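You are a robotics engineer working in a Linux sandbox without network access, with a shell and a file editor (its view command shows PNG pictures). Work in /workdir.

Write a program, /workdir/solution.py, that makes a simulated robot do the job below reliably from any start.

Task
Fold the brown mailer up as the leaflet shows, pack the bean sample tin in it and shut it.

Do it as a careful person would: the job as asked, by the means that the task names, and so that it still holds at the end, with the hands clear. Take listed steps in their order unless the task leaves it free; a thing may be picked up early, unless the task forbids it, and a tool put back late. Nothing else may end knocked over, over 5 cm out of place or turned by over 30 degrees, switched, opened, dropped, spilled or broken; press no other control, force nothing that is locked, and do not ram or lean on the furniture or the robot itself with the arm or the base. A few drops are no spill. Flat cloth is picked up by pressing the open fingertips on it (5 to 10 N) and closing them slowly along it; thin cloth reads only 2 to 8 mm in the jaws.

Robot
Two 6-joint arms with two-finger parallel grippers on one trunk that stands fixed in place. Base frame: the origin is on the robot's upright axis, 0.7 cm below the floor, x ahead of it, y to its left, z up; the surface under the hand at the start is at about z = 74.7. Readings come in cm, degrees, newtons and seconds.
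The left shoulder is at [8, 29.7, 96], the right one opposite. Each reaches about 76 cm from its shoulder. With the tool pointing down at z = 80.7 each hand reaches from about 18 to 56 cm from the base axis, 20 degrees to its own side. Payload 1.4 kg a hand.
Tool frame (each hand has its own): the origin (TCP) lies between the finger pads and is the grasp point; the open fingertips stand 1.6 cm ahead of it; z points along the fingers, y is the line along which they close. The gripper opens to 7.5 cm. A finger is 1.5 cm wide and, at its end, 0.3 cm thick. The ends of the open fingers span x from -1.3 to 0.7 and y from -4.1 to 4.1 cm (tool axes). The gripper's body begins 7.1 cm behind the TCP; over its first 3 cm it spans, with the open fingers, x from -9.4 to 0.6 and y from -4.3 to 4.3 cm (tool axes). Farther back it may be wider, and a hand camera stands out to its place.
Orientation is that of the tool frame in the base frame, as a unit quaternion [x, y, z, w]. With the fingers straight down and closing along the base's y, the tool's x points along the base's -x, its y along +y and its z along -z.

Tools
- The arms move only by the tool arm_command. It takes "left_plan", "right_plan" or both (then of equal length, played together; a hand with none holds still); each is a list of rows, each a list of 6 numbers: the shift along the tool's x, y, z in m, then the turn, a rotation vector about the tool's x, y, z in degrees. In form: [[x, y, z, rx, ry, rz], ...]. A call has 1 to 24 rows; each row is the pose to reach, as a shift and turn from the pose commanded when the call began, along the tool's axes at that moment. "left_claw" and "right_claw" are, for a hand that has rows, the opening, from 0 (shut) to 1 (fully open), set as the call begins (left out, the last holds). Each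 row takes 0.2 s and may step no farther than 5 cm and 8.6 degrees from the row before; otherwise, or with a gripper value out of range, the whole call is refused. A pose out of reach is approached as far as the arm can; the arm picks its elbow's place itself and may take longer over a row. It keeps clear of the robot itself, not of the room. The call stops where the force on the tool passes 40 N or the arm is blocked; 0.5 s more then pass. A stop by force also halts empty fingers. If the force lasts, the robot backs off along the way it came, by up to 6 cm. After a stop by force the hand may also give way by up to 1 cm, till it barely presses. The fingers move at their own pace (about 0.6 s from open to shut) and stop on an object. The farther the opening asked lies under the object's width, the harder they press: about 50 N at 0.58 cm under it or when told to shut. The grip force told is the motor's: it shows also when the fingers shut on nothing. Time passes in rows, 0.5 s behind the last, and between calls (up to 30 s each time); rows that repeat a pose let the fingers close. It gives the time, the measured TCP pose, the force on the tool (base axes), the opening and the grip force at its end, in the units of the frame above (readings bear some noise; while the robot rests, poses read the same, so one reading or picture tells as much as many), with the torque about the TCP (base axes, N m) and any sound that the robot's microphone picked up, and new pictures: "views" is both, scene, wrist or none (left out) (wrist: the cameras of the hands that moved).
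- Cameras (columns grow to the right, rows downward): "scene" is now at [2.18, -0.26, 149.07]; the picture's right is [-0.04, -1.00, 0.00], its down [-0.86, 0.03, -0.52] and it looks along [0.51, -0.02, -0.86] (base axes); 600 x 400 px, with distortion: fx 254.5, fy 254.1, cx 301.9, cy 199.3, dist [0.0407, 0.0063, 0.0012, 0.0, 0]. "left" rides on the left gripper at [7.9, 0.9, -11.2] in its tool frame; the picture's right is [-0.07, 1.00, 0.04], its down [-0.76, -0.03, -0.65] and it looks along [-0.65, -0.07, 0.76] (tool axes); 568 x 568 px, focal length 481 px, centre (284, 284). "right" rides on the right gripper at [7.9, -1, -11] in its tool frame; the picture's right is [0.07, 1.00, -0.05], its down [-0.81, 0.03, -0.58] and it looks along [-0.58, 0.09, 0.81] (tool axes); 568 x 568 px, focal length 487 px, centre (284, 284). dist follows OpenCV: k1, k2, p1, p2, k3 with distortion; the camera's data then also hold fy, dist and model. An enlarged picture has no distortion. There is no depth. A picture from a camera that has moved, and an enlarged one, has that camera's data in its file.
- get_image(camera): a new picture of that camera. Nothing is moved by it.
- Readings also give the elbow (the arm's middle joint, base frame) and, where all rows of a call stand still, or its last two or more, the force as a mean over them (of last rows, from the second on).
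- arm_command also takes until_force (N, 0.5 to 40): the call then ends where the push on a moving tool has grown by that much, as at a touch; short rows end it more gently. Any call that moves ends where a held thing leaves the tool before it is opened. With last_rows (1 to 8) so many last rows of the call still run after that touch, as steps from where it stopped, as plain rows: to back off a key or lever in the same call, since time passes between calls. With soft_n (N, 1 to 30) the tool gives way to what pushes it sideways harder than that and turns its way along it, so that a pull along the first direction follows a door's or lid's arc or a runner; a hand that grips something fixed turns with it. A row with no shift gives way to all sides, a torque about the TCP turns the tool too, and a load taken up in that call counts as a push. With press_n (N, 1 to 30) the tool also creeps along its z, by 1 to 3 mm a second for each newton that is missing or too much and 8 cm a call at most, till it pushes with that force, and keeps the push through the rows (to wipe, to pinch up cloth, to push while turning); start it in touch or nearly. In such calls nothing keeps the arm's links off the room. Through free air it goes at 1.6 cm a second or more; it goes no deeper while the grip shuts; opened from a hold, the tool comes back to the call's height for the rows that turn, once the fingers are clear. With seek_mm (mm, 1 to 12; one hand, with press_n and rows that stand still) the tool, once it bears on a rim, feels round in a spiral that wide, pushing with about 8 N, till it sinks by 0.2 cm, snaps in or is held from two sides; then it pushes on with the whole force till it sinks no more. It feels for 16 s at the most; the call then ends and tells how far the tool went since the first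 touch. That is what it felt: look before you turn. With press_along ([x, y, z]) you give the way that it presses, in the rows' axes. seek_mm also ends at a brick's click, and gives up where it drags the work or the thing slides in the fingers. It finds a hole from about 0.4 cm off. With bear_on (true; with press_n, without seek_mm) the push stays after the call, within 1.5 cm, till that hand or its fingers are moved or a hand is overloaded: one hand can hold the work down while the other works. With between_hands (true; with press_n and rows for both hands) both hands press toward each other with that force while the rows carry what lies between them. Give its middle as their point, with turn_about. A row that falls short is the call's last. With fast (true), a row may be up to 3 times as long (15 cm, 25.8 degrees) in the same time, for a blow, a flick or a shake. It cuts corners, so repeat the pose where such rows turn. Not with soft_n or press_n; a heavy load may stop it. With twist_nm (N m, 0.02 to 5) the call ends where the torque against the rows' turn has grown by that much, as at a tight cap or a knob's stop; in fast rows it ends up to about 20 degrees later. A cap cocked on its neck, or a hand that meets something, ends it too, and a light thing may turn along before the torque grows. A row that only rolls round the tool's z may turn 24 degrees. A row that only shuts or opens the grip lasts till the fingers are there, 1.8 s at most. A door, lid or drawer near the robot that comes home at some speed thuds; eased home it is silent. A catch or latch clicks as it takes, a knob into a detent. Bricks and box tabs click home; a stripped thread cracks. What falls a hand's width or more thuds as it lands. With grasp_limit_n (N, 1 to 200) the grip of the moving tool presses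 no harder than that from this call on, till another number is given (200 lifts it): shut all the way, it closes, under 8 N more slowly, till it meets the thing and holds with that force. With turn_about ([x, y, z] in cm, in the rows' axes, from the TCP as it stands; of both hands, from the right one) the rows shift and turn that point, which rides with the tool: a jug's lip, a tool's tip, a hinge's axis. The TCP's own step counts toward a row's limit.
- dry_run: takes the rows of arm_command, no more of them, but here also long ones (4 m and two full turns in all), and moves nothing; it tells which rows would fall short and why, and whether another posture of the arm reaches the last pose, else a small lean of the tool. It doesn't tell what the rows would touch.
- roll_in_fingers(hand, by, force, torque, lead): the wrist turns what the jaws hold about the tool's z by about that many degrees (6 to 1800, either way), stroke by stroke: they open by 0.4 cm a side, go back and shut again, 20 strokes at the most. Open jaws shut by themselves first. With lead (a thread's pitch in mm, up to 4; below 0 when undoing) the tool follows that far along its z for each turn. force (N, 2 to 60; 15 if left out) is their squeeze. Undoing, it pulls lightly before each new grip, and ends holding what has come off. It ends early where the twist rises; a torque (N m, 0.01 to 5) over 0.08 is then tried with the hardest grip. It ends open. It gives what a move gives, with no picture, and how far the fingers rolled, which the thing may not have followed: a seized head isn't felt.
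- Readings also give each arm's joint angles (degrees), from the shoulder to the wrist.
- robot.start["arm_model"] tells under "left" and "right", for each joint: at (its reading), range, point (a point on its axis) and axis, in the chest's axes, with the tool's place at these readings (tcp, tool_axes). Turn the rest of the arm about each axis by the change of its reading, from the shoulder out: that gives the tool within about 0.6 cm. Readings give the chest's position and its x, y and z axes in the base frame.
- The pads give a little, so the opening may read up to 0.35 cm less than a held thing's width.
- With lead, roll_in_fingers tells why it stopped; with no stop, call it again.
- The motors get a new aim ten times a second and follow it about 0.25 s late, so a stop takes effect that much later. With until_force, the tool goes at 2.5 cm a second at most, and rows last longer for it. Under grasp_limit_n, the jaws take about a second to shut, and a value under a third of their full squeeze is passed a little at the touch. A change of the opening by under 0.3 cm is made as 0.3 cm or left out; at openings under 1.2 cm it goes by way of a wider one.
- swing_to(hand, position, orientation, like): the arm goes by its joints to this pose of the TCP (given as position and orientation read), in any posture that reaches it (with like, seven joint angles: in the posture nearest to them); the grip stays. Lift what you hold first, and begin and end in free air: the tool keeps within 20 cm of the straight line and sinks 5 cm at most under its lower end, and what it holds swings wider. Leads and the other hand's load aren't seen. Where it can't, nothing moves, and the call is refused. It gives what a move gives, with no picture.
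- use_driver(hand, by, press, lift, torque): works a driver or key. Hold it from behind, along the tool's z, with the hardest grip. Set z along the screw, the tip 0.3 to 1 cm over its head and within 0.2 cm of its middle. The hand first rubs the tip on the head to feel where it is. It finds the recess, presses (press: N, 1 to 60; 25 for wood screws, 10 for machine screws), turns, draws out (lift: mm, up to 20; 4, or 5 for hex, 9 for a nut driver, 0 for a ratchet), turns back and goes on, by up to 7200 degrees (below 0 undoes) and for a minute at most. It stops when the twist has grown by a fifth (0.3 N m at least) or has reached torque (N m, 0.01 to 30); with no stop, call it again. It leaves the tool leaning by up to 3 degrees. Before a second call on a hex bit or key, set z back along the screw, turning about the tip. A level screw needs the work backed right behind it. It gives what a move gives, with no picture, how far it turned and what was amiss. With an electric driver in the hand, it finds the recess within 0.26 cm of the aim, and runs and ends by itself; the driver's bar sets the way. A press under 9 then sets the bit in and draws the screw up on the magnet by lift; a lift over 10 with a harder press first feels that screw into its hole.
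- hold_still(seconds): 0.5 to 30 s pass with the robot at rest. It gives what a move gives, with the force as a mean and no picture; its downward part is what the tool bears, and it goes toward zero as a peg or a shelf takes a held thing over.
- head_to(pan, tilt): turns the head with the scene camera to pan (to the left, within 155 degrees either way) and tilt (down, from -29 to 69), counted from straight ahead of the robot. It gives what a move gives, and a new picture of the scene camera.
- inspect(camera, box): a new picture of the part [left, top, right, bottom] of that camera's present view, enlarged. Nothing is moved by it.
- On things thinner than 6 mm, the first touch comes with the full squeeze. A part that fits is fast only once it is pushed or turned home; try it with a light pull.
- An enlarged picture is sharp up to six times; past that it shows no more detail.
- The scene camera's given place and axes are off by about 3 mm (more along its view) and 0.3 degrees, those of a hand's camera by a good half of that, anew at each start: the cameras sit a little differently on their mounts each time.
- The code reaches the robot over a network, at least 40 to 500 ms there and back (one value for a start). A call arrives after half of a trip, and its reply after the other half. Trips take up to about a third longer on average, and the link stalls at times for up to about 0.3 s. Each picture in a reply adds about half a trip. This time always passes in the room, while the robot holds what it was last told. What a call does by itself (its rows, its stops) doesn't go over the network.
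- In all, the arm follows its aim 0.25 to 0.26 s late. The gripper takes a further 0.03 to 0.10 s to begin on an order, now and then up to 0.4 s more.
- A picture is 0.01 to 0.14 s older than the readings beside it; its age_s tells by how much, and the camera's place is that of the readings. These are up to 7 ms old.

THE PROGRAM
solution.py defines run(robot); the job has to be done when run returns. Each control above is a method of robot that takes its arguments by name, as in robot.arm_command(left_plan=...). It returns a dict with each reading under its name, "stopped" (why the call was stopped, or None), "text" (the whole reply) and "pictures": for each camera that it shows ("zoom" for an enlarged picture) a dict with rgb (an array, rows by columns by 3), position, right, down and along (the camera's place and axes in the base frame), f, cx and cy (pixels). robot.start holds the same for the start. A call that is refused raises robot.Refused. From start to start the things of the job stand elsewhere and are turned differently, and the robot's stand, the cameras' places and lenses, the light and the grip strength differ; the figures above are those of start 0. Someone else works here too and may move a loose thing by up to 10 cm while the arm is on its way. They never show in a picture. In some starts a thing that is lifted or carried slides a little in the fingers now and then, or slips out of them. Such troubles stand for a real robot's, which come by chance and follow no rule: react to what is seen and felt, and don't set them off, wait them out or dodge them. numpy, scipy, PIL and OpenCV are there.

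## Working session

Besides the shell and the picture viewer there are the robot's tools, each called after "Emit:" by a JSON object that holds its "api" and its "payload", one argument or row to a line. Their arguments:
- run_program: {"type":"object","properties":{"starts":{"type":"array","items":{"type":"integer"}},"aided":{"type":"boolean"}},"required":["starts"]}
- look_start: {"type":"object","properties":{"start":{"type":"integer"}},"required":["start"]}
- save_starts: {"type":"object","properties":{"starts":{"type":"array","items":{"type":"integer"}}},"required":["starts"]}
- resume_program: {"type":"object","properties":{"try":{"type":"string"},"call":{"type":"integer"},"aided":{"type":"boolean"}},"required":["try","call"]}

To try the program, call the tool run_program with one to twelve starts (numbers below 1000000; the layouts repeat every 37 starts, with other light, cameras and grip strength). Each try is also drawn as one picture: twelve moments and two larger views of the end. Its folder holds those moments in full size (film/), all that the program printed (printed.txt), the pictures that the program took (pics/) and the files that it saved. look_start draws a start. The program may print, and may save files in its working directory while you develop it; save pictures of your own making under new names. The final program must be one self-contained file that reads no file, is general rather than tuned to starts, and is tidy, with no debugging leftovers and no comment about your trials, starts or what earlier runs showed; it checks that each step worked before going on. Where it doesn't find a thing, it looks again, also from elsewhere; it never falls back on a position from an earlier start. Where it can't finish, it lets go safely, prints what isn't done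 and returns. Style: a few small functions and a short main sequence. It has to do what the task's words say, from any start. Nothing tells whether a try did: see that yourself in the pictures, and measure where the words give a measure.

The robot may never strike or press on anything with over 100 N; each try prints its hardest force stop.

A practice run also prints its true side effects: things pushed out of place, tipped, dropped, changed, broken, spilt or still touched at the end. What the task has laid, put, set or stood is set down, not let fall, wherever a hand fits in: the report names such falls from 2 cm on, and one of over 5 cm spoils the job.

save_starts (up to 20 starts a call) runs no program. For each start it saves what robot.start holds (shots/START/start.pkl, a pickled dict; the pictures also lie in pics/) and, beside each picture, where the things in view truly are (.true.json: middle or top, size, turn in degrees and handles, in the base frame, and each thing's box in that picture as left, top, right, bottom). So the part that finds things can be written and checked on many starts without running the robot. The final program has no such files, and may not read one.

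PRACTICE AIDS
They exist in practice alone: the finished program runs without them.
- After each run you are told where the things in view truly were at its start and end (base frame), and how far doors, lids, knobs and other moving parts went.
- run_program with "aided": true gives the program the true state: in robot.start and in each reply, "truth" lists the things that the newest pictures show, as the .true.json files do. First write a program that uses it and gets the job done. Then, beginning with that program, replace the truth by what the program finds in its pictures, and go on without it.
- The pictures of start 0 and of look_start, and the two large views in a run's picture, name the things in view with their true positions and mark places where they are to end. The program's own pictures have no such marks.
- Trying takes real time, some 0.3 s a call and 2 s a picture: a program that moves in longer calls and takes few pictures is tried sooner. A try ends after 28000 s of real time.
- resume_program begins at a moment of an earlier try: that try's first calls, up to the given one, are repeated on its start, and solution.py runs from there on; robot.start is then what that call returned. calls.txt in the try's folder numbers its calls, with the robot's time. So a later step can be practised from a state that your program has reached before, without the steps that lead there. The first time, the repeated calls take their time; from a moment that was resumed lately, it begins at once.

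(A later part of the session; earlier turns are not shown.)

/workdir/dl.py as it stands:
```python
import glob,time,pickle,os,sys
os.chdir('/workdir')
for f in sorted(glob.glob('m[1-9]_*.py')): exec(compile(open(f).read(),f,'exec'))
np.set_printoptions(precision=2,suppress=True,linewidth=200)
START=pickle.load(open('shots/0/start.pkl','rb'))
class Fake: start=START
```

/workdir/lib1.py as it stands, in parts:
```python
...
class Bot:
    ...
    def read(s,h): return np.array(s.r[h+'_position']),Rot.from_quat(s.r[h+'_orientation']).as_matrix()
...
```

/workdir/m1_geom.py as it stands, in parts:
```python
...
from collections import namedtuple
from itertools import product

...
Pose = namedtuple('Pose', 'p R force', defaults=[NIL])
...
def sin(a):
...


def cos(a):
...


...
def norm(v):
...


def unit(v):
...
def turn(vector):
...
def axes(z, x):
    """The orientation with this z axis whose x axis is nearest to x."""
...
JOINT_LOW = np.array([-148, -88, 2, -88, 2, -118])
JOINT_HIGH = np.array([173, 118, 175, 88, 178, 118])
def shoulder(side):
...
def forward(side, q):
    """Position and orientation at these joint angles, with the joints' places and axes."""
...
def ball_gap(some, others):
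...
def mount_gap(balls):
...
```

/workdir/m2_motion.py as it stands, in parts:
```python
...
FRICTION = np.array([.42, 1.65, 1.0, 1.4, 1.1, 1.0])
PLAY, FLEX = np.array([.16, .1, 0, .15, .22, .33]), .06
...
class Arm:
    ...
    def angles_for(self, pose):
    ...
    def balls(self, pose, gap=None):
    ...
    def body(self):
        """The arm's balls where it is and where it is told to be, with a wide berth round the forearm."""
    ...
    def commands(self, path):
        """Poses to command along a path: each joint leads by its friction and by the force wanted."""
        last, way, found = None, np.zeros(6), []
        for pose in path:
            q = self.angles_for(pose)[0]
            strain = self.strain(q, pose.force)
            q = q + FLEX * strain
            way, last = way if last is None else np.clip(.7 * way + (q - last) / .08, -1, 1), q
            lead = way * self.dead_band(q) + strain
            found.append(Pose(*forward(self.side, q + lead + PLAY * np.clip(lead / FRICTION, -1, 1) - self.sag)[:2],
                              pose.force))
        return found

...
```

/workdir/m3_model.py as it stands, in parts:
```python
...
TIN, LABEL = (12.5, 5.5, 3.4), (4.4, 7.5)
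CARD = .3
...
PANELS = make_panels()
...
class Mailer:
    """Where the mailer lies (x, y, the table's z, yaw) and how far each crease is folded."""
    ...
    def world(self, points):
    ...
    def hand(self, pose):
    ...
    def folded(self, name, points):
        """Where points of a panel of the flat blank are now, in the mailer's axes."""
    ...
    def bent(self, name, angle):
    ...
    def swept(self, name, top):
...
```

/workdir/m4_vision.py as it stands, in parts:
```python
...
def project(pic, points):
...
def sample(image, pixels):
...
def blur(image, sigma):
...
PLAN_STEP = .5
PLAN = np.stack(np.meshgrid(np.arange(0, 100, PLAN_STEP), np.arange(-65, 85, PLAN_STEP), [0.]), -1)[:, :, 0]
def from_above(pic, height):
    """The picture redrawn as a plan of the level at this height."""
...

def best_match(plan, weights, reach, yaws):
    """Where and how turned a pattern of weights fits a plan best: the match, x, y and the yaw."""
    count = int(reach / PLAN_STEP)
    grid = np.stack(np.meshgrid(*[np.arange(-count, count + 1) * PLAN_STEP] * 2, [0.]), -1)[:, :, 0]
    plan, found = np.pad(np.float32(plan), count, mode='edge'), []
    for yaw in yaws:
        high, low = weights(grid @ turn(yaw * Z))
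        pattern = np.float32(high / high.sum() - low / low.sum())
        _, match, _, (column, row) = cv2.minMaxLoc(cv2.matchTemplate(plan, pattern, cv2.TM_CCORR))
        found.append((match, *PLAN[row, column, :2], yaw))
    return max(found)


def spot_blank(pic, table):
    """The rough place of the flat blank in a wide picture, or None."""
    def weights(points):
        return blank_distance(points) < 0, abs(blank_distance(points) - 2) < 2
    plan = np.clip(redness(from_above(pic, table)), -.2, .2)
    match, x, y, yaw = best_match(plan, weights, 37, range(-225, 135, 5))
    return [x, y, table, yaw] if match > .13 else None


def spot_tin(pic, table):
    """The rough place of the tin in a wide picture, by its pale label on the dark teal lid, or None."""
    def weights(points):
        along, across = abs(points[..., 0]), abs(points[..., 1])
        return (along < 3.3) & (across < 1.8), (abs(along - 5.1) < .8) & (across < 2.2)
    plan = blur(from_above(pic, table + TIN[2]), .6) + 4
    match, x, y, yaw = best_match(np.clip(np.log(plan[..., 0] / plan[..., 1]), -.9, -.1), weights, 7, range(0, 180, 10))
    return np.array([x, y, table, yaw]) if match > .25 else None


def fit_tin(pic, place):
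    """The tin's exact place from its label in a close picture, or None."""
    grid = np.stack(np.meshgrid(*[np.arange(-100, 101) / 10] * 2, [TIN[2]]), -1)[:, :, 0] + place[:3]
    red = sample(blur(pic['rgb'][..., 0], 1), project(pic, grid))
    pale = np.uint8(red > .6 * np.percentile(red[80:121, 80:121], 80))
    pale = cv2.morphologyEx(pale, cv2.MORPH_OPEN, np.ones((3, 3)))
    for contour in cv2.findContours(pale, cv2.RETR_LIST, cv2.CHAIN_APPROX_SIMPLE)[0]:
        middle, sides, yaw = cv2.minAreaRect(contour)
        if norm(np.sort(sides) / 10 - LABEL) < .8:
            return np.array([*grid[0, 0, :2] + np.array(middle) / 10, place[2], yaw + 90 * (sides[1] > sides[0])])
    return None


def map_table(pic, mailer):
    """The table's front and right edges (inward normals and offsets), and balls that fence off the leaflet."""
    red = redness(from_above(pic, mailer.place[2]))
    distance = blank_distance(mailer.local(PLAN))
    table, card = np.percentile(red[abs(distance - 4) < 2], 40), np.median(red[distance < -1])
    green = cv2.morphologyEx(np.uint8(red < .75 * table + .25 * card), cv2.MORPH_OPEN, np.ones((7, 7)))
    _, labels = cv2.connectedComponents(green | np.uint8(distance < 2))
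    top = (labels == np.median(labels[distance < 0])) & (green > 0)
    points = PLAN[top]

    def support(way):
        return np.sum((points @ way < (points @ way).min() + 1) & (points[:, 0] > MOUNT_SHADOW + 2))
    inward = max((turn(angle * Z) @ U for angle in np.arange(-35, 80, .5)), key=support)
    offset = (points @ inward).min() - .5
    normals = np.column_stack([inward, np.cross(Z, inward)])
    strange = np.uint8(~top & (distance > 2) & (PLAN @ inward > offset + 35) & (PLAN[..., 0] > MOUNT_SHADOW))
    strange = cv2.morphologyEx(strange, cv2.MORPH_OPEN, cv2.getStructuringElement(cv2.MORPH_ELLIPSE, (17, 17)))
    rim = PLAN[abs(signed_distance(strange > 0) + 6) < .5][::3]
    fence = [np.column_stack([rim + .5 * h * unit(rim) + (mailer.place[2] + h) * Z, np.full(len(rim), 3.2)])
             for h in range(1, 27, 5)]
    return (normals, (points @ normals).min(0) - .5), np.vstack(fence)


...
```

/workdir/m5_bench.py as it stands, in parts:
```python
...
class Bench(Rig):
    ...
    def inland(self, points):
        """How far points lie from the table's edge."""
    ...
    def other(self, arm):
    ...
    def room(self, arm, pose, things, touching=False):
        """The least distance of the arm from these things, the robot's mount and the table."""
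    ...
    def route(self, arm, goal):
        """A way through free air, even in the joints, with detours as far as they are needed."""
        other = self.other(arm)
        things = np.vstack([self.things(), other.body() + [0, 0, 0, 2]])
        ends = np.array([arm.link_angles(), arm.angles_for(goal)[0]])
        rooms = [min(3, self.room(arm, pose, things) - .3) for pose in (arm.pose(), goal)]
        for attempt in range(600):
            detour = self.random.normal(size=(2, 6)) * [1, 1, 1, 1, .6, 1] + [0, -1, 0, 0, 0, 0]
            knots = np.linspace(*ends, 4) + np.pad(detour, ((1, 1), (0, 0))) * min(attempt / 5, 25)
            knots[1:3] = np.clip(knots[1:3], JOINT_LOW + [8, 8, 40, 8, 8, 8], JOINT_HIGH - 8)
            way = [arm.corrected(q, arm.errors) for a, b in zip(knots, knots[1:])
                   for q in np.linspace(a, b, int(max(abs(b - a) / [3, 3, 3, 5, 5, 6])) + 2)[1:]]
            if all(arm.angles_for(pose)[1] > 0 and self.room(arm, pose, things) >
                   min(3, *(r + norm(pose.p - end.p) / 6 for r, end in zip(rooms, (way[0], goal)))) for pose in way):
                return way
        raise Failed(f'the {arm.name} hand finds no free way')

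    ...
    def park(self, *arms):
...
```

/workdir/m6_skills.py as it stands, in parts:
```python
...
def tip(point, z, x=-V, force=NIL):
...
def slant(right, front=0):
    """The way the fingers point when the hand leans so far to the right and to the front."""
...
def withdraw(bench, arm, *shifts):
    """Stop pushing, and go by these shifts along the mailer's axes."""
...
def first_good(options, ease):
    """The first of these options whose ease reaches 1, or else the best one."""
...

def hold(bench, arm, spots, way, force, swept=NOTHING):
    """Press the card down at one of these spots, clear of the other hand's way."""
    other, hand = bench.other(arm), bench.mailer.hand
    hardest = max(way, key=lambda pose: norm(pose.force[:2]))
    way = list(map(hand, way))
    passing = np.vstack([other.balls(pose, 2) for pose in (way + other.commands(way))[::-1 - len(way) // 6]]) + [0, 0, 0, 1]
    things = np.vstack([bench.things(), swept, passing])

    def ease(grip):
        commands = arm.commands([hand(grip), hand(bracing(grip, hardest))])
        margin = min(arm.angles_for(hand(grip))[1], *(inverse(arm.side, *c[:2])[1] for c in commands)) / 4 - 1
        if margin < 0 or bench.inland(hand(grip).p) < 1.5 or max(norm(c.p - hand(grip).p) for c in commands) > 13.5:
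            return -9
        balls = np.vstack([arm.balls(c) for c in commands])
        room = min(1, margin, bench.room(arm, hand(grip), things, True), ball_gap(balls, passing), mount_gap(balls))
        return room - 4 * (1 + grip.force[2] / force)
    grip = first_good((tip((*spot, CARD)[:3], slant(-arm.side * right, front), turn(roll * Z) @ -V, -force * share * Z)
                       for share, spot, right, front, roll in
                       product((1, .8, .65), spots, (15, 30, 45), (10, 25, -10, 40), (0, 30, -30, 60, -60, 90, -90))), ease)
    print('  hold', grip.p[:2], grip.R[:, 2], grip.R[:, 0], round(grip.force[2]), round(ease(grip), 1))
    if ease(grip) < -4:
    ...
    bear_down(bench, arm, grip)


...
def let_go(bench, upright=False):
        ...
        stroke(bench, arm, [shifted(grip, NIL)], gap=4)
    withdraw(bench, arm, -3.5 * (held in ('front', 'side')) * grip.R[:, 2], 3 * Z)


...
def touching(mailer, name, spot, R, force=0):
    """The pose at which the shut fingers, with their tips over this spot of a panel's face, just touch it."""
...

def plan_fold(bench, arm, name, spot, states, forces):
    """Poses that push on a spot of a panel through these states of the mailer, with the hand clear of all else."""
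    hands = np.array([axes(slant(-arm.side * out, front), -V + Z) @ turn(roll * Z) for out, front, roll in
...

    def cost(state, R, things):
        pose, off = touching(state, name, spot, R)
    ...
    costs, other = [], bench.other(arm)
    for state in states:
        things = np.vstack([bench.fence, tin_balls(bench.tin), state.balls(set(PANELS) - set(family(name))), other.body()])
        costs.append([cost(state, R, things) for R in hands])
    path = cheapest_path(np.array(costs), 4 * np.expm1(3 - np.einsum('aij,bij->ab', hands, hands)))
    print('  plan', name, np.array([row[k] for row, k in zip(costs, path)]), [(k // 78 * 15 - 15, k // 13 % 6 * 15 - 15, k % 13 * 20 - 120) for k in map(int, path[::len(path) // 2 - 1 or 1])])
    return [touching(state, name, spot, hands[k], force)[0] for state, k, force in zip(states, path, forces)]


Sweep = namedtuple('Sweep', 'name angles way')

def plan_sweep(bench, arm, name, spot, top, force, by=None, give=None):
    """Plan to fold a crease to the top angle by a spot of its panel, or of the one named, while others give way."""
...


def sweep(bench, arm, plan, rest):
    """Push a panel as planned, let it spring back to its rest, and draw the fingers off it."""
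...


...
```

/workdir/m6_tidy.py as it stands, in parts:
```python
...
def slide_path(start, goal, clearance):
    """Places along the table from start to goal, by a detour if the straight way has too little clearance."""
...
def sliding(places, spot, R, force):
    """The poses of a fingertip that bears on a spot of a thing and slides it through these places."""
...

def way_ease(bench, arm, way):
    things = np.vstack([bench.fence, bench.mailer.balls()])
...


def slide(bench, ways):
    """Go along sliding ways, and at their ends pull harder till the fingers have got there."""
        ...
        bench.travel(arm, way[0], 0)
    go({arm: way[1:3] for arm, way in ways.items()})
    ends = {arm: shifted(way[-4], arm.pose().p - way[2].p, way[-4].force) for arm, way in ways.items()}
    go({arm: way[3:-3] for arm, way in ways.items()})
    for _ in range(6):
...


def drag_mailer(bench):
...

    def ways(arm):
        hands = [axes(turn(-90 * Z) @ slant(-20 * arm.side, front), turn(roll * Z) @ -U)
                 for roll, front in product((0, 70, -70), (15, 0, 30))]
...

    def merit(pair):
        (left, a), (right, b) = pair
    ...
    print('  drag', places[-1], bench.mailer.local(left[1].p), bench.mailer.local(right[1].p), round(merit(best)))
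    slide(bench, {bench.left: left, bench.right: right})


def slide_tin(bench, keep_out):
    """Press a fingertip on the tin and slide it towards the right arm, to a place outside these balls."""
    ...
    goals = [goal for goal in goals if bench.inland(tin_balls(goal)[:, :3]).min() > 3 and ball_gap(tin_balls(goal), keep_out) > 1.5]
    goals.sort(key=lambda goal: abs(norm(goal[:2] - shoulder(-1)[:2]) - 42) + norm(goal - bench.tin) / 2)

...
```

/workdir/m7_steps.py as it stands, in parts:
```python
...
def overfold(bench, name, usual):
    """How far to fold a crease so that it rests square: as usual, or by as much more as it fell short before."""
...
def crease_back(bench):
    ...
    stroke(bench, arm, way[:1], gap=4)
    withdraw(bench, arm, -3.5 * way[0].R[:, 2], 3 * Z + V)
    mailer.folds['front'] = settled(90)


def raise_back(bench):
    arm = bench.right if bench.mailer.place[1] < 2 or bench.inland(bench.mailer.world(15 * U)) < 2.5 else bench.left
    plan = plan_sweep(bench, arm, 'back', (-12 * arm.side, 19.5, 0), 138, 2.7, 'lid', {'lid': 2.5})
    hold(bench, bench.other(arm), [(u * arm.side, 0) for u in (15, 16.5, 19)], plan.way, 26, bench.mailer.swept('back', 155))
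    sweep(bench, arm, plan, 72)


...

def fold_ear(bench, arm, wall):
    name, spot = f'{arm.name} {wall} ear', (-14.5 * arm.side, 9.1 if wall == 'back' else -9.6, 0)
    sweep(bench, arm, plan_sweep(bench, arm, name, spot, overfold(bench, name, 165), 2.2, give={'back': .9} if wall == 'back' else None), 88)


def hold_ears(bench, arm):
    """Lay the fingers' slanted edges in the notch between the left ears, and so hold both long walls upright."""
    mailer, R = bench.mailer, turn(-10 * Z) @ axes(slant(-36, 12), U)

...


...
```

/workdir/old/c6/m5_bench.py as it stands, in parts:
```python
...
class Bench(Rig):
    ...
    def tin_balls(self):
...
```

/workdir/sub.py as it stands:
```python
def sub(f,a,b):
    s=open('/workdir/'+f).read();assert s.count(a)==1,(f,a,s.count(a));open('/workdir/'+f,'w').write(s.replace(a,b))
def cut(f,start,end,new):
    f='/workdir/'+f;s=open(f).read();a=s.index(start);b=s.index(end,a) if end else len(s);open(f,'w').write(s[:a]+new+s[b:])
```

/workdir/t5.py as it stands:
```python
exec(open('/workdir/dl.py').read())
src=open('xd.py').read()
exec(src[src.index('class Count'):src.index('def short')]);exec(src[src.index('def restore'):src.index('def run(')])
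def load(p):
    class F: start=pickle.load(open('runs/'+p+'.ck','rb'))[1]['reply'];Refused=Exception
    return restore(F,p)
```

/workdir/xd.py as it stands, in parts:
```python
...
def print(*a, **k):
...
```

```bash
cd /workdir && python3 -c "
exec(open('dl.py').read())
np.set_printoptions(precision=1,suppress=True,linewidth=200)
L=pickle.load(open('runs/097_start10/log.pkl','rb'))
for k,l in enumerate(L):
  if 42<k<64: print(k,l[1],l[2],forward(-1,l[2])[0],l[5],l[6])
"; cat runs/097_start10/printed.txt | tail -5 | cut -c1-400; ls runs/097_start10/film runs/097_start10/pics
```

```text
43 False [ 13.9  66.3  82.  -27.2  97.   79.5] [ 69.8 -12.1  74.9] [9.6, 7.0, -1.4] [-0.75, 0.65, -0.4]
44 False [ 14.5  66.4  83.1 -30.4  98.7  78.4] [ 69.8 -11.9  75. ] [8.0, 4.1, -0.6] [-0.68, 0.86, -0.2]
45 False [ 14.7  66.   81.3 -25.8  99.2  77.4] [ 69.9 -11.9  75. ] [5.1, 3.8, 0.8] [-0.62, 0.85, -0.41]
46 False [ 15.   66.1  83.1 -29.8 100.3  76.2] [ 69.8 -11.9  75.1] [8.3, 3.0, 0.7] [-0.58, 0.72, -0.34]
47 False [ 15.2  65.9  81.6 -26.5 100.9  75.6] [ 69.9 -11.9  75. ] [6.5, 4.0, 0.3] [-0.61, 0.9, -0.34]
48 False [ 15.6  66.   82.9 -29.6 101.9  74.4] [ 69.8 -11.9  75.1] [8.4, 2.8, 0.6] [-0.57, 0.74, -0.2]
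49 False [ 15.4  65.7  81.  -25.1 101.6  74.5] [ 69.9 -11.9  75. ] [5.3, 3.7, 1.9] [-0.58, 0.89, -0.4]
50 True [ 16.9  65.5  68.3 -10.8  94.9  82.6] [71.7 -7.1 79.8] [0.4, 0.9, -2.7] [-0.22, 0.13, -0.04]
51 True [ 17.4  69.9  67.7 -16.9  93.2  83.4] [71.7 -5.9 77.5] [4.0, 2.7, 10.8] [0.17, -0.02, -0.02]
52 False [ 11.3  66.2  81.5 -26.5  95.2  76.7] [ 70.4 -14.5  74.8] [2.3, 1.0, 1.3] [-0.66, 0.79, -0.08]
53 False [ 11.7  66.3  83.3 -30.7  96.5  75.5] [ 70.4 -14.5  75. ] [5.2, 2.2, 0.6] [-0.67, 0.79, -0.08]
54 False [ 11.8  65.8  81.  -25.2  97.1  74.5] [ 70.5 -14.5  74.9] [4.4, 3.4, -0.6] [-0.67, 0.86, -0.38]
55 False [ 12.4  65.9  82.5 -28.5  98.9  72.9] [ 70.4 -14.5  75. ] [5.9, 2.8, 0.5] [-0.57, 0.71, -0.17]
56 False [ 12.4  65.6  80.8 -24.6  99.1  72.5] [ 70.5 -14.5  75. ] [3.2, 3.2, 0.1] [-0.56, 0.85, -0.3]
57 False [ 12.9  65.6  82.8 -28.9 100.5  71.2] [ 70.4 -14.5  75.1] [9.7, 3.3, -1.0] [-0.52, 0.66, -0.11]
58 False [ 12.9  65.5  81.8 -26.6 100.5  71. ] [ 70.4 -14.5  75. ] [9.8, 5.1, -0.2] [-0.49, 0.87, -0.25]
59 True [ 13.6  65.9  72.4  -9.  100.5  79.6] [ 70.7 -13.4  75.3] [0.1, -8.7, -8.1] [-0.27, -0.2, 0.84]
60 False [ 13.3  66.7  71.3  -7.6 100.7  80.3] [ 70.7 -13.8  74.8] [2.1, 0.4, -0.7] [0.05, -0.18, -0.04]
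61 False [ 13.7  65.9  76.6 -16.4 102.5  79.3] [ 70.7 -14.   75. ] [3.5, 2.3, -4.1] [-0.4, 0.49, -0.08]
62 False [ 13.4  65.9  76.6 -16.5 102.3  79.1] [ 70.8 -14.3  75. ] [6.4, 3.6, -2.8] [-0.41, 0.66, -0.18]
63 False [ 13.6  65.8  79.4 -21.8 102.9  78.6] [ 70.7 -14.2  75.1] [5.4, 3.3, -4.2] [-0.49, 0.55, -0.16]
While letting go: the right hand was stopped on its way
While letting go: the right hand was stopped on its way
While letting go: the right hand was stopped on its way
EXC Failed('could not slide the tin aside') [('main', 1884), ('make_room', 1682), ('ensure', 1651)]
END 160s
runs/097_start10/film:
00_0s.png
01_20s.png
02_28s.png
03_51s.png
04_74s.png
05_96s.png
06_113s.png
07_140s.png
08_165s.png
09_193s.png
10_214s.png
11_225s.png

runs/097_start10/pics:
000_left.json
000_left.png
000_right.json
000_right.png
000_scene.json
000_scene.png
008_scene.json
008_scene.png
009_zoom.json
009_zoom.png
010_scene.json
010_scene.png
011_zoom.json
011_zoom.png
015_left.json
015_left.png
019_left.json
019_left.png
024_left.json
024_left.png
029_left.json
029_left.png
034_left.json
034_left.png
041_right.json
041_right.png
045_right.json
045_right.png
049_right.json
049_right.png
054_right.json
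054_right.png
059_right.json
059_right.png
082_scene.json
082_scene.png
083_zoom.json
083_zoom.png
096_scene.json
096_scene.png
097_zoom.json
097_zoom.png
108_scene.json
108_scene.png
109_zoom.json
109_zoom.png
119_scene.json
119_scene.png
120_zoom.json
120_zoom.png
121_scene.json
121_scene.png
```

```bash
cd /workdir; grep -H -A2 '  slide ' runs/0[6-9]*/full.txt | sed 's/  */ /g; s/runs.//; s/.full.txt//' | cut -c1-130 | head -50; python3 -c "
import json,glob
for s in range(20):
    T=json.load(open(f'shots/{s}/pics/000_scene.true.json'))
    T=T if isinstance(T,list) else T.get('things',T)
    d={t['name']:t for t in T}
    m=d.get('brown mailer');t=d.get('bean sample tin')
    print(s,m and (m['centre'],m['yaw']),t and (t['centre'],t['yaw']))
"
```

```text
066_start13: slide right [ 61.8 -21.4 77.5] [ 50. -32. 77.5] [ 0.5 0. -0.9] 2.9
066_start13-## 56 turn the blank to face the robot 94s
066_start13- drag [ 40. 1. 74.1 -90. ] [-14. -0. 0.3] [7. 9.5 0.3] 27
--
066_start2: slide left [63.4 21.9 77.9] [ 68. -10. 77.9] [ 0.8 -0.3 -0.5] 0.6
066_start2-## 55 turn the blank to face the robot 95s
066_start2- drag [ 41. 15. 74.5 -90. ] [-7. 9.5 0.3] [14. -0. 0.3] 27
--
066_start5: slide right [ 61.4 -13. 77. ] [ 58. -26. 77.] [ 0.5 0.1 -0.9] 2.2
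066_start5-## 57 turn the blank to face the robot 95s
066_start5- drag [ 41. -1. 73.6 -88. ] [-7. 9.5 0.3] [14. 0. 0.3] 27
--
068_start1: slide right [70.1 0.9 76.7] [ 68. -18. 76.7] [ 0.7 0.2 -0.7] 0.9
068_start1-## 63 turn the blank to face the robot 93s
068_start1- drag [ 41.2 15.8 73.3 -62.8] [-7. 19. 0.3] [7. 0. 0.3] 26
--
068_start13: slide right [ 61.8 -21.4 77.5] [ 50. -32. 77.5] [ 0.5 0. -0.9] 2.9
068_start13-## 57 turn the blank to face the robot 96s
068_start13- drag [ 40. 1. 74.1 -90. ] [-7. 9.5 0.3] [14. -0. 0.3] 27
--
068_start2: slide left [63.4 21.9 77.9] [ 68. -10. 77.9] [ 0.8 -0.3 -0.5] 0.6
068_start2-## 62 turn the blank to face the robot 100s
068_start2- drag [ 41. 15. 74.5 -90. ] [-7. 9.5 0.3] [14. -0. 0.3] 27
--
068_start5: slide right [ 61.4 -13. 77. ] [ 58. -26. 77.] [ 0.5 0.1 -0.9] 2.2
068_start5-## 64 turn the blank to face the robot 102s
068_start5- drag [ 41. -1. 73.6 -88. ] [-7. 9.5 0.3] [14. 0. 0.3] 27
--
069_start1: slide right [70.1 0.9 76.7] [ 68. -18. 76.7] [ 0.7 0.2 -0.7] 1.0
069_start1-## 63 turn the blank to face the robot 79s
069_start1- drag [ 41.2 15.8 73.3 -62.8] [-7. 19. 0.3] [ 7. -0. 0.3] 26
--
069_start13: slide right [ 61.8 -21.4 77.5] [ 50. -32. 77.5] [ 0.5 0. -0.9] 2.9
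069_start13-## 63 turn the blank to face the robot 86s
069_start13- drag [ 40. 1. 74.1 -90. ] [-7. 9.5 0.3] [14. -0. 0.3] 27
--
069_start2: slide left [63.4 21.9 77.9] [ 68. -10. 77.9] [ 0.8 -0.3 -0.5] 0.6
069_start2-## 62 turn the blank to face the robot 87s
069_start2- drag [ 41. 15. 74.5 -90. ] [-7. 9.5 0.3] [14. -0. 0.3] 27
--
069_start5: slide right [ 61.4 -13. 77. ] [ 58. -26. 77.] [ 0.5 0.1 -0.9] 2.2
069_start5-## 64 turn the blank to face the robot 89s
069_start5- drag [ 41. -1. 73.6 -88. ] [-7. 9.5 0.3] [14. -0. 0.3] 27
--
097_start1: slide right [70.1 0.9 76.7] [ 74. -26. 76.7] [ 0.7 0.2 -0.7] 0.9
097_start1-## 62 turn the blank to face the robot 100s
097_start1- drag [ 41.8 13.4 73.3 -62.8] [-7. 19. 0.3] [7. 0. 0.3] 26
--
097_start10: slide right [63.6 10.8 77.1] [ 72. -26. 77.1] [ 0.7 0.2 -0.7] 1.0
097_start10-## 65 slide the tin aside 108s
0 ([40.6, 20.1, 74.8], -98.0) ([40.4, -21.3, 76.4], -19.0)
1 ([41.1, 19.9, 73.4], -22.0) ([69.8, 0.4, 75.0], -65.0)
2 ([27.5, 22.9, 74.2], -75.0) ([63.4, 22.1, 75.8], 79.0)
3 ([37.5, -1.5, 75.0], -86.0) ([57.6, -26.7, 76.5], -24.0)
4 ([34.8, 10.8, 73.6], -18.0) ([58.4, -18.2, 75.2], 92.0)
5 ([30.5, 7.9, 73.7], -46.0) ([61.6, -13.5, 75.2], -175.0)
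6 ([45.3, -1.1, 73.2], -55.0) ([64.2, -27.4, 74.8], 135.0)
7 ([33.2, 15.4, 73.5], -83.0) ([50.2, -12.4, 75.0], -62.0)
8 ([32.1, 0.8, 73.3], -41.0) ([55.7, -23.4, 74.9], -167.0)
9 ([30.9, 15.1, 73.2], -64.0) ([65.7, 2.9, 74.8], 35.0)
10 ([43.0, 7.8, 73.7], -48.0) ([70.7, 3.5, 75.3], 148.0)
11 ([29.8, 6.3, 74.2], -39.0) ([62.7, 9.0, 75.8], 149.0)
12 ([44.6, 0.9, 73.5], -33.0) ([73.0, -34.0, 75.0], -172.0)
13 ([37.8, 7.5, 74.4], -59.0) ([61.8, -21.2, 75.9], -91.0)
14 ([33.2, 5.3, 74.8], -52.0) ([58.8, -2.2, 76.4], 129.0)
15 ([42.0, 17.8, 74.9], -93.0) ([52.7, -18.1, 76.4], 7.0)
16 ([29.7, 18.2, 74.1], -30.0) ([66.8, 13.7, 75.7], 26.0)
17 ([30.7, 11.9, 74.5], -9.0) ([59.6, -8.2, 76.1], -93.0)
18 ([36.6, 10.4, 73.9], -54.0) ([54.8, -18.5, 75.4], -71.0)
19 ([32.3, 12.7, 74.6], -45.0) ([65.0, 18.4, 76.1], 39.0)
```

```bash
cd /workdir && mkdir -p old/c12 && cp m?_*.py xd.py old/c12/ && cat > /tmp/e1.py <<'E'
exec(open('/workdir/t5.py').read())
b=load('097_start8/c479');m=b.mailer;m.folds['left back ear']=0;m.folds['back']=55
print(m.place,{k:round(v) for k,v in m.folds.items() if abs(v)>2})
arm=b.left;name='left back ear'
opts=list(product(range(-15, 76, 15), range(-45, 61, 15), range(-120, 121, 20)))
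for spot,ang in (((-14.5,9.1,0),-19),((-14.5,9.1,0),-5),((-15.5,11,0),-14),((-15.5,11,0),0),((-15.8,10.2,0),-12)):
  st=m.bent(name,ang);res=[]
  for o,f,r in opts:
    R=axes(slant(-arm.side*o,f),-V+Z)@turn(r*Z)
    pose,off=touching(st,name,spot,R);h=st.hand(pose);mg=arm.angles_for(h)[1]
    if mg<6 or off>5 or pose.p[2]<.2: continue
    B=arm.balls(h);z,rr=B[:,2],B[:,3]
    parts=dict(fence=ball_gap(B,b.fence),other=ball_gap(B,b.right.body()),mount=mount_gap(B),table=(z-rr)[rr>1.2].min()-m.place[2],**{n:ball_gap(B,st.balls([n])) for n in PANELS if n!=name})
    k=min(parts,key=parts.get)
    res.append((round(off+max(0,18-mg)/5+2*max(0,2-parts[k]),1),(o,f,r),round(off,1),int(mg),k,round(parts[k],1),pose.p.round(1)))
  res.sort(key=lambda t:t[0]);print(spot,ang,len(res))
  for t in res[:4]:print('  ',*t)
E
python3 /tmp/e1.py
```

```text
from 097_start8/c479 0.0
[ 43.02   0.78  73.49 -89.09] {'front': 90, 'back': 55, 'right outer': 40, 'right back ear': 91, 'right front ear': 92, 'left front ear': 8}
(-14.5, 9.1, 0) -19 1
   21.2 (75, 0, 0) 1.9 6 table -6.6 [-13.6  10.7   0.3]
(-14.5, 9.1, 0) -5 64
   4.9 (45, 0, 40) 2.3 20 fence 0.7 [-14.3  10.3   0.6]
   5.1 (60, 15, 60) 2.6 30 table 0.8 [-14.2  10.6   0.4]
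   5.3 (30, 0, -20) 2.5 26 left wing 0.6 [-14.3  10.5   0.4]
   5.9 (60, 15, 40) 2.5 30 table 0.3 [-14.3  10.5   0.4]
(-15.5, 11, 0) -14 118
   1.6 (30, 0, -60) 1.6 29 table 2.6 [-14.9  11.6   2. ]
   1.6 (30, 0, -40) 1.6 27 left wing 2.1 [-14.9  11.5   2. ]
   2.0 (30, 15, -40) 2.0 32 table 2.4 [-14.8  11.8   1.8]
   2.0 (60, 15, 60) 1.7 30 fence 1.9 [-14.9  11.6   2. ]
(-15.5, 11, 0) 0 163
   1.3 (30, 0, -40) 1.3 32 left wing 2.6 [-15.5  10.3   2.9]
   1.4 (30, 0, -60) 1.4 30 left wing 3.3 [-15.5  10.4   2.8]
   1.4 (30, 0, -20) 1.2 26 left wing 1.9 [-15.5  10.2   3. ]
   1.4 (45, 15, 20) 1.4 44 fence 3.4 [-15.5  10.4   2.8]
(-15.8, 10.2, 0) -12 113
   1.8 (45, 15, 40) 1.8 45 left wing 3.1 [-15.3  11.1   1.4]
   1.9 (30, 0, -60) 1.7 29 table 1.9 [-15.3  11.1   1.4]
   2.1 (30, 0, -40) 1.7 29 fence 1.8 [-15.3  11.1   1.4]
   2.2 (60, 15, 60) 1.7 30 table 1.8 [-15.3  11.1   1.4]
```

```bash
cd /workdir && cat > e.py <<'E'
from sub import *
# C: clamp
sub('m2_motion.py','''            found.append(Pose(*forward(self.side, q + lead + PLAY * np.clip(lead / FRICTION, -1, 1) - self.sag)[:2],
                              pose.force))
''','''            q = np.clip(q + lead + PLAY * np.clip(lead / FRICTION, -1, 1) - self.sag, JOINT_LOW, JOINT_HIGH)
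            found.append(Pose(*forward(self.side, q)[:2], pose.force))
''')
sub('m5_bench.py','''            if all(arm.angles_for(pose)[1] > 0 and self.room(arm, pose, things) >
                   min(3, *(r + norm(pose.p - end.p) / 6 for r, end in zip(rooms, (way[0], goal)))) for pose in way):
''','''            if all(self.room(arm, pose, things) > min(3, *(r + norm(pose.p - end.p) / 6 for r, end in zip(rooms, (way[0], goal))))
                   for pose in way):
''')
sub('m5_bench.py','''        for attempt in range(600):
''','''        for attempt in range(600 * (arm.angles_for(goal)[1] > -2)):
''')
# B: hold
cut('m6_skills.py','''    grip = first_good((tip((*spot''','''    print('  hold''','''    hands = [axes(slant(-arm.side * right, front), turn(roll * Z) @ -V) for (right, front), roll in
             product(HOLD_LEANS, (0, 30, -30, 60, -60, 90, -90))]
    grip = first_good((Pose(np.array((*spot, CARD)[:3]), R, -force * share * Z)
                       for share, R, spot in product((1, .8, .65), filter(blunt, hands), spots)), ease)
''')
sub('m6_skills.py','''def hold(bench''','''HOLD_LEANS = (15, 10), (15, 25), (15, -10), (30, 10), (30, 25), (30, -10), (15, 40), (45, 10), (45, -10), (42, 25)


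def blunt(R):
    """Whether shut fingers so turned press with both tips; with one tip under the other they pick up thin sheets."""
    return abs(R[2, 1]) < .53


def hold(bench''')
sub('m6_skills.py',"-3.5 * (held in","-5.5 * (held in")
# A
sub('m7_steps.py',"withdraw(bench, arm, -3.5 * way[0].R[:, 2], 3 * Z + V)","withdraw(bench, arm, -6 * way[0].R[:, 2], 4 * Z + V)")
# sliding spots
sub('m6_skills.py','def plan_fold(bench, arm, name, spot, states, forces):','def plan_fold(bench, arm, name, spots, states, forces):')
sub('m6_skills.py','push on a spot of a panel through','push on these spots of a panel through')
sub('m6_skills.py','def cost(state, R, things):','def cost(state, spot, R, things):')
sub('m6_skills.py','''    for state in states:
        things''','''    for state, spot in zip(states, spots):
        things''')
sub('m6_skills.py','cost(state, R, things) for R','cost(state, spot, R, things) for R')
sub('m6_skills.py','for state, k, force in zip(states, path, forces)]','for state, spot, k, force in zip(states, spots, path, forces)]')
cut('m6_skills.py','def plan_sweep','def sweep(','''def plan_sweep(bench, arm, name, spot, top, force, by=None, give=None, start=None):
    """Plan to fold a crease to the top angle by a spot of its panel, or of the one named, while another gives way.

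    With start, the fingers begin on that spot and slide over to the other."""
    mailer, rest, start = bench.mailer, bench.mailer.folds[name], np.array(start or spot, float)
    way, radius = np.sign(top - rest), (start - PANELS[name].hinge) @ PANELS[name].out
    angles = np.linspace(rest - way * (4 + 60 / radius), top, int(abs(top - rest) / 14) + 3)
    spots = start + np.clip(way * (angles - rest - 10) / 55, 0, 1)[:, None] * (spot - start)
    forces = force * np.clip(way * (angles - rest) / (12 + .8 * max(0, rest)), 0, 1)
    states = [mailer.bent(name, angle) for angle in angles]
    for (state, spot, force), (kin, stiffness) in product(zip(states, spots, forces), (give or {}).items()):
        lever = state.folded(by or name, spot) - state.folded(kin, PANELS[kin].hinge)
        state.folds[kin] += np.cross(lever, force * state.ways(by or name)[1]) @ np.cross(*state.ways(kin)) / stiffness
    return Sweep(name, angles, plan_fold(bench, arm, by or name, spots, states, forces))


''')
cut('m7_steps.py','def raise_back','''

# ---''','''def raise_back(bench):
    plan = plan_sweep(bench, bench.right, 'back', (4, 21, 0), 138, 2.4, 'lid', {'lid': 2.5}, (12.5, 22, 0))
    hold(bench, bench.left, [(-16.2, 0), (-19, 0)], plan.way, 22, bench.mailer.swept('back', 155))
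    sweep(bench, bench.right, plan, 72)
''')
cut('m7_steps.py','def fold_ear','def hold_ears','''def fold_ear(bench, arm, wall):
    name, s = f'{arm.name} {wall} ear', -arm.side
    how = (dict(spot=(14.5 * s, 9.1, 0), start=(15.6 * s, 10.8, 0), give={'back': .9}) if wall == 'back'
           else dict(spot=(14.5 * s, -9.6, 0)))
    sweep(bench, arm, plan_sweep(bench, arm, name, top=overfold(bench, name, 165), force=2.2, **how), 88)


''')
# D
cut('m6_tidy.py','def way_ease','def slide(','''def way_ease(bench, arm, way, scenes):
    """How freely the arm goes along a sliding way; scenes are the things around at its successive places."""
    def ease(pose, command, things):
        things = things[things[:, 2] + things[:, 3] > pose.p[2] + 1]
        return min(arm.angles_for(pose)[1] / 10, bench.room(arm, pose, things, True) / 2.5, bench.inland(pose.p) / 2,
                   mount_gap(arm.balls(command)) / 1.5)
    poses = way[2:-3:2]
    return min(map(ease, poses, arm.commands(poses), scenes[::2]))


''')
sub('m6_tidy.py','''ways.items()})
    bench.park(*ways)
''','''ways.items()})
''')
cut('m6_tidy.py','''
    def ways(arm):''','''    def merit(pair)''','''    scenes = [np.vstack([bench.fence, Mailer(place, bench.mailer.folds).balls()]) for place in places]

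    def ways(arm):
        def ease(way):
            return min(1, way_ease(bench, arm, way, scenes))
        hands = [axes(turn(-90 * Z) @ slant(-20 * arm.side, front), turn(roll * Z) @ -U)
                 for roll, front in product((0, 70, -70), (15, 0, 30))]
        found = [first_good((sliding(places, spot, R, 12) for R in filter(blunt, hands)), ease) for spot in spots]
        return [(way, ease(way)) for way in found]

''')
sub('m6_tidy.py','''    slide(bench, {bench.left: left, bench.right: right})
''','''    slide(bench, {bench.left: left, bench.right: right})
    bench.mailer.place = places[-1].copy()
    bench.park(*bench.arms)
''')
cut('m6_tidy.py','''    goals.sort(''',None,'''    goals.sort(key=lambda goal: abs(norm(goal[:2] - shoulder(-1)[:2]) - 42) + norm(goal - bench.tin) / 3)

    def clearance(place):
        return min(ball_gap(tin_balls(place), card), bench.inland(place[:3]) - 3)

    def ways():
        for lean, arm, roll in product((15, 30, 45, 54), bench.arms[::-1], (0, 40, -40, 80, -80)):
            out = unit((places[3, :3] - shoulder(arm.side)) * (U + V))
            if blunt(R := axes(sin(lean) * out - cos(lean) * Z, -out) @ turn(roll * Z)):
                yield arm, sliding(places, TIN[2] * Z, R, 10)
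    places = first_good((slide_path(bench.tin, goal, clearance) for goal in goals[:30:3]),
                        lambda places: min(map(clearance, places)) - min(0, clearance(bench.tin)) + 1.6)
    scenes = [np.vstack([bench.fence, bench.mailer.balls()])] * len(places)
    arm, way = first_good(ways(), lambda option: way_ease(bench, *option, scenes))
    print('  slide', arm.name, way[1].p, way[-2].p, way[0].R[2], round(way_ease(bench, arm, way, scenes), 1), round(min(map(clearance, places)), 1))
    slide(bench, {arm: way})
    bench.tin = places[-1]
    bench.park(arm)
''')
E
python3 e.py; cat t4.py t6.py | head -60; python3 -c "
import pickle
for f in ('lay.pkl','lay2.pkl'):
    L=pickle.load(open(f,'rb'));print(type(L),len(L));x=L[0] if not isinstance(L,dict) else list(L.values())[0];print(type(x),[getattr(v,'shape',v) for v in (x.values() if isinstance(x,dict) else x)])
"
```

```text
exec(open('/workdir/fake.py').read())
for y in (13,2,-6):
    b=fresh((41,y,74.2,-90));m=b.mailer;a=b.left
    m.folds.update(front=92,back=94)
    T=m.balls(family('lid'))
    for lean,front,yaw in product((33,40),(0,12),(0,-10,-20)):
        R=turn(yaw*Z)@turn(front*U)@axes(slant(-lean),U);p=np.array([-11.5,0,4.8])-R@[-3.4,0,-2.8]
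        g=m.hand(Pose(p,R,-18*Z));c=a.commands([g])[0]
        print(y,lean,front,yaw,a.angles_for(g)[0].round(),inverse(1,*c[:2])[0].round(),round(ball_gap(a.balls(g,1),T),1),round(norm(c.p-g.p)))
exec(open('/workdir/dl.py').read())
np.set_printoptions(precision=0)
L=pickle.load(open('runs/097_start10/log.pkl','rb'))
k=[i for i,l in enumerate(L) if not l[1]][0]
for l in L[k-16:k+6]: print(int(l[1]),l[2],l[3]-l[2],l[4],l[5],forward(l[0],l[2])[0])
A=[l for f in glob.glob('runs/09*/log.pkl') for l in pickle.load(open(f,'rb')) if not l[4].any()]
for lo in range(20,100,10):
    F=[norm(np.array(l[5])) for l in A if lo<=l[2][2]<lo+10]
    if F: print(lo,len(F),np.percentile(F,[50,95,100]))
<class 'dict'> 20
<class 'tuple'> [(4,), (4,), (array([ 0.99144486, -0.13052619,  0.        ]), np.float64(23.61545015853576)), (426, 4)]
<class 'dict'> 8
<class 'tuple'> [(4,), (4,), (array([ 0.99144486, -0.13052619,  0.        ]), np.float64(24.080604823784668)), (246, 4)]
```

```bash
cd /workdir && ls runs/097_start8/pics | tail -12 | tr '\n' ' '; ls runs/094_start13/pics | grep png | tr '\n' ' '; python3 mont.py /tmp/a.png 3 0.8 1 runs/097_start10/pics/010_scene.png runs/097_start10/pics/083_zoom.png runs/097_start8/pics/693_scene.png
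```

```text
692_zoom.json 692_zoom.png 693_scene.json 693_scene.png 694_scene.json 694_scene.png 695_scene.json 695_scene.png 696_scene.json 696_scene.png 697_scene.json 697_scene.png 593_zoom.png 594_scene.png 595_zoom.png 598_right.png 611_zoom.png 612_scene.png 613_zoom.png 644_zoom.png 674_zoom.png 696_zoom.png 709_zoom.png 721_zoom.png 734_zoom.png 735_scene.png 
```

View /tmp/a.png

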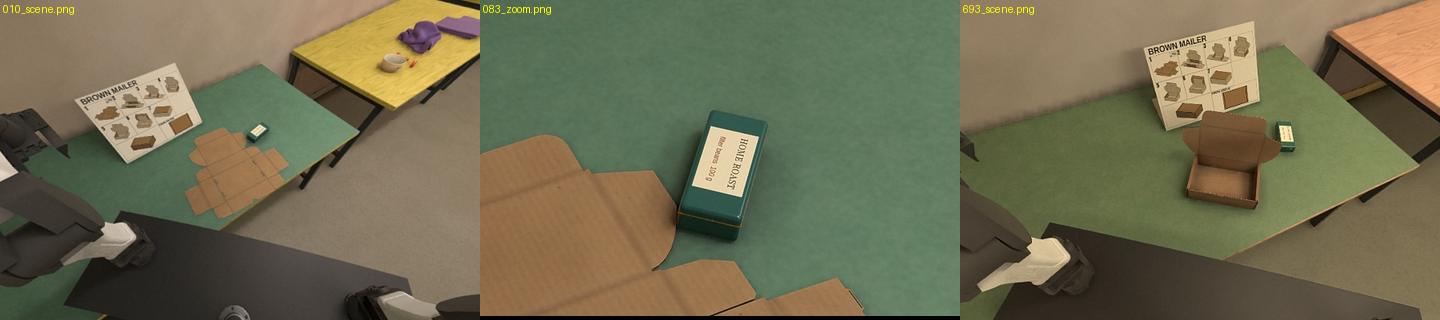

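```bash
cd /workdir && cat > e.py <<'E'
from sub import *
cut('m4_vision.py','def best_match','def spot_blank','''def matches(plan, weights, reach, yaws):
    """Where and how turned a pattern of weights fits a plan, best first: the match, x, y and the yaw."""
    count = int(reach / PLAN_STEP)
    grid = np.stack(np.meshgrid(*[np.arange(-count, count + 1) * PLAN_STEP] * 2, [0.]), -1)[:, :, 0]
    plan = np.pad(np.float32(plan), count, mode='edge')
    fits = np.array([cv2.matchTemplate(plan, np.float32(high / high.sum() - low / low.sum()), cv2.TM_CCORR)
                     for high, low in (weights(grid @ turn(yaw * Z)) for yaw in yaws)])
    while True:
        k, row, column = np.unravel_index(fits.argmax(), fits.shape)
        yield fits.max(), *PLAN[row, column, :2], yaws[k]
        fits[:, norm(PLAN - PLAN[row, column]) < reach] = -9


''')
sub('m4_vision.py','best_match(plan, weights, 37, range(-225, 135, 5))','next(matches(plan, weights, 37, range(-225, 135, 5)))')
cut('m4_vision.py','def spot_tin','def map_table','''def spot_tin(pic, table):
    """The likeliest places of the tin in a wide picture, by its pale label between the dark teal ends."""
    def weights(points):
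        along, across = abs(points[..., 0]), abs(points[..., 1])
        return (along < 3.3) & (across < 1.8), (abs(along - 5.2) < .9) & (across < 2.4)
    red, green, blue = np.moveaxis(np.log(blur(from_above(pic, table + TIN[2]), .5) + 8), -1, 0)
    teal = green + blue - 2 * red
    pale = cv2.morphologyEx(np.minimum(red, blue + .2), cv2.MORPH_TOPHAT, np.ones((15, 15)))
    teal = cv2.morphologyEx(teal, cv2.MORPH_TOPHAT, np.ones((19, 19)))
    found = matches(np.minimum(pale, .6) - np.minimum(teal, .6), weights, 7, range(0, 180, 10))
    return [np.array([x, y, table, yaw]) for match, x, y, yaw in islice(found, 3) if MATCHES.append(match) or match > .4]
MATCHES = []


def fit_tin(pic, place):
    """The tin's exact place from its label in a close picture, or None."""
    def colour(points):
        return np.log([sample(channel, project(pic, points)) + 8 for channel in np.moveaxis(blur(pic['rgb'], 1), -1, 0)])
    grid = np.stack(np.meshgrid(*[np.arange(-100, 101) / 10] * 2, [TIN[2]]), -1)[:, :, 0] + place[:3]
    light = colour(grid)
    label = np.percentile(light[:, 80:121, 80:121], 80, (1, 2))
    pale = cv2.morphologyEx(np.uint8(light[0] > label[0] - .5), cv2.MORPH_OPEN, np.ones((3, 3)))
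    for contour in cv2.findContours(pale, cv2.RETR_LIST, cv2.CHAIN_APPROX_SIMPLE)[0]:
        middle, sides, yaw = cv2.minAreaRect(contour)
        found = np.array([*grid[0, 0, :2] + np.array(middle) / 10, place[2], yaw + 90 * (sides[1] > sides[0])])
        if norm(np.sort(sides) / 10 - LABEL) < .8:
            red, _, blue = label[:, None] - colour(Mailer(found).world(np.array([[5, 0, TIN[2]], [-5, 0, TIN[2]]])))
            if np.minimum(blue, red - blue).max() > .3:
                return found
    return None


''')
sub('m1_geom.py','import product','import islice, product')
E
python3 e.py; cat dev.py | head -20; cat > /tmp/e2.py <<'E'
exec(open('/workdir/dl.py').read())
import json
from PIL import Image
def loadpic(f):
    d=json.load(open(f[:-4]+'.json'));d={k:np.array(v) if isinstance(v,list) else v for k,v in d.items()};d['rgb']=np.array(Image.open(f).convert('RGB'));return d
TR={}
for s in range(20):
    T=json.load(open(f'shots/{s}/pics/000_scene.true.json'));T=T if isinstance(T,list) else T.get('things',T)
    TR[s]=np.array([t['centre'] for t in T if t['name']=='bean sample tin'][0])
if __name__=='__main__':
  F=[(s,pickle.load(open(f'shots/{s}/start.pkl','rb'))['pictures']['scene'],'st') for s in range(20)]
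  for f in sorted(glob.glob('runs/09[47]*/pics/*scene.png')+glob.glob('runs/011*/pics/*scene.png')):
    if '000_' not in f: F.append((int(re.search(r'start(\d+)',f)[1]),loadpic(f),f[5:8]+'/'+f[-13:-10]))
  for s,p,tag in F:
    if p['along'][0]<0: continue
    MATCHES.clear();c=spot_tin(p,TR[s][2]-1.7)
    print(s,tag,np.array(MATCHES),[int(norm(x[:2]-TR[s][:2])) for x in c])
E
python3 /tmp/e2.py | paste - - | expand -t 55
```

```text
import json, numpy as np, cv2
from PIL import Image
def load(p):
    d=json.load(open(p.replace('.png','.json')))
    d={k:(np.array(v) if isinstance(v,list) else v) for k,v in d.items()}
    d['rgb']=np.asarray(Image.open(p).convert('RGB'))
    return d
def proj(c,P):
    P=np.asarray(P,float)-c['position']
    z=P@c['along'];x=P@c['right']/z;y=P@c['down']/z
    if 'dist' in c:
        k1,k2,p1,p2,k3=c['dist'];r=x*x+y*y;s=1+k1*r+k2*r*r+k3*r**3
        x,y=x*s+2*p1*x*y+p2*(r+2*x*x),y*s+p1*(r+2*y*y)+2*p2*x*y
    return np.stack([c['f']*x+c['cx'],c.get('fy',c['f'])*y+c['cy']],-1)
0 st [1.09 0.68 0.63] [0, 67, 42]                      1 st [0.73 0.64 0.57] [40, 36, 50]
2 st [0.87 0.53 0.5 ] [0, 43, 32]                      3 st [0.96 0.62 0.58] [0, 57, 7]
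4 st [1.08 0.64 0.64] [0, 52, 67]                      5 st [1.07 0.69 0.57] [0, 93, 44]
6 st [0.56 0.55 0.53] [53, 0, 95]                      7 st [1.08 0.62 0.6 ] [0, 43, 28]
8 st [1.02 0.61 0.5 ] [0, 36, 82]                      9 st [0.94 0.61 0.54] [0, 40, 28]
10 st [1.   0.72 0.71] [0, 89, 61]                     11 st [0.99 0.74 0.61] [0, 82, 46]
12 st [0.78 0.58 0.58] [0, 62, 66]                     13 st [1.13 0.61 0.6 ] [0, 37, 58]
14 st [1.   0.61 0.6 ] [0, 35, 18]                     15 st [1.07 0.65 0.59] [0, 43, 51]
16 st [0.95 0.71 0.61] [0, 58, 45]                     17 st [0.75 0.68 0.58] [0, 62, 51]
18 st [1.07 0.65 0.57] [0, 76, 88]                     19 st [0.92 0.64 0.64] [0, 17, 33]
0 011/004 [1.08 0.6  0.59] [0, 36, 67]                 11 011/004 [1.04 0.6  0.57] [1, 93, 32]
13 011/004 [1.13 0.69 0.58] [0, 59, 59]                14 011/004 [1.05 0.64 0.56] [0, 39, 50]
2 011/004 [1.07 0.57 0.54] [0, 27, 82]                 4 011/004 [1.1  0.59 0.56] [0, 70, 55]
5 011/004 [1.04 0.55 0.54] [0, 37, 60]                 8 011/004 [1.02 0.55 0.52] [0, 57, 46]
13 094/594 [1.12 0.59 0.57] [15, 59, 26]               13 094/612 [0.58 0.57 0.53] [58, 58, 31]
1 097/008 [1.04 0.7  0.59] [0, 47, 37]                 1 097/010 [1.04 0.7  0.59] [0, 47, 37]
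1 097/080 [1.07 0.7  0.59] [25, 47, 36]                1 097/103 [1.08 0.6  0.57] [25, 44, 32]
1 097/124 [1.07 0.59 0.58] [25, 49, 32]                1 097/146 [1.07 0.59 0.56] [25, 47, 24]
1 097/148 [1.07 0.58 0.56] [25, 47, 32]                10 097/008 [0.96 0.63 0.58] [0, 82, 61]
10 097/010 [0.96 0.63 0.58] [0, 82, 61]                10 097/082 [1.03 0.59 0.57] [4, 61, 76]
10 097/096 [1.01 0.58 0.56] [9, 61, 67]                10 097/108 [1.   0.58 0.57] [10, 61, 67]
10 097/119 [1.   0.58 0.57] [10, 61, 67]               2 097/007 [1.08 0.58 0.57] [0, 56, 27]
2 097/009 [1.08 0.57 0.57] [0, 56, 27]                 2 097/079 [1.07 0.64 0.58] [31, 40, 56]
2 097/098 [1.   0.6  0.58] [35, 45, 56]                2 097/121 [0.99 0.6  0.58] [35, 45, 56]
2 097/140 [0.99 0.6  0.57] [35, 45, 56]                2 097/142 [0.99 0.6  0.58] [35, 45, 56]
5 097/007 [1.05 0.6  0.55] [0, 60, 38]                 5 097/009 [1.04 0.6  0.55] [0, 60, 60]
5 097/081 [1.08 0.59 0.56] [13, 60, 108]               5 097/105 [1.07 0.64 0.59] [13, 34, 59]
5 097/127 [1.08 0.6  0.58] [13, 36, 59]                5 097/149 [1.07 0.6  0.59] [13, 36, 60]
5 097/170 [1.08 0.59 0.59] [13, 36, 60]                5 097/172 [1.08 0.6  0.58] [13, 36, 60]
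7 097/006 [1.08 0.69 0.62] [0, 54, 28]                 7 097/008 [1.08 0.68 0.61] [0, 54, 29]
7 097/077 [1.09 0.68 0.61] [17, 54, 28]                7 097/101 [1.1  0.69 0.65] [17, 54, 30]
7 097/123 [1.1  0.68 0.6 ] [17, 54, 32]                7 097/125 [1.1  0.68 0.6 ] [17, 54, 32]
8 097/007 [1.04 0.55 0.53] [0, 57, 38]                 8 097/009 [1.03 0.55 0.52] [0, 57, 46]
8 097/084 [1.04 0.54 0.53] [0, 57, 46]                 8 097/107 [1.04 0.55 0.52] [0, 57, 35]
8 097/129 [1.01 0.55 0.52] [0, 57, 37]                 8 097/146 [1.01 0.55 0.54] [0, 57, 45]
8 097/148 [1.01 0.54 0.53] [0, 57, 45]                 8 097/693 [1.   0.57 0.49] [12, 110, 35]
8 097/694 [1.03 0.51 0.48] [12, 35, 47]                8 097/695 [0.99 0.5  0.49] [12, 35, 88]
8 097/696 [1.01 0.52 0.48] [12, 35, 47]                
```

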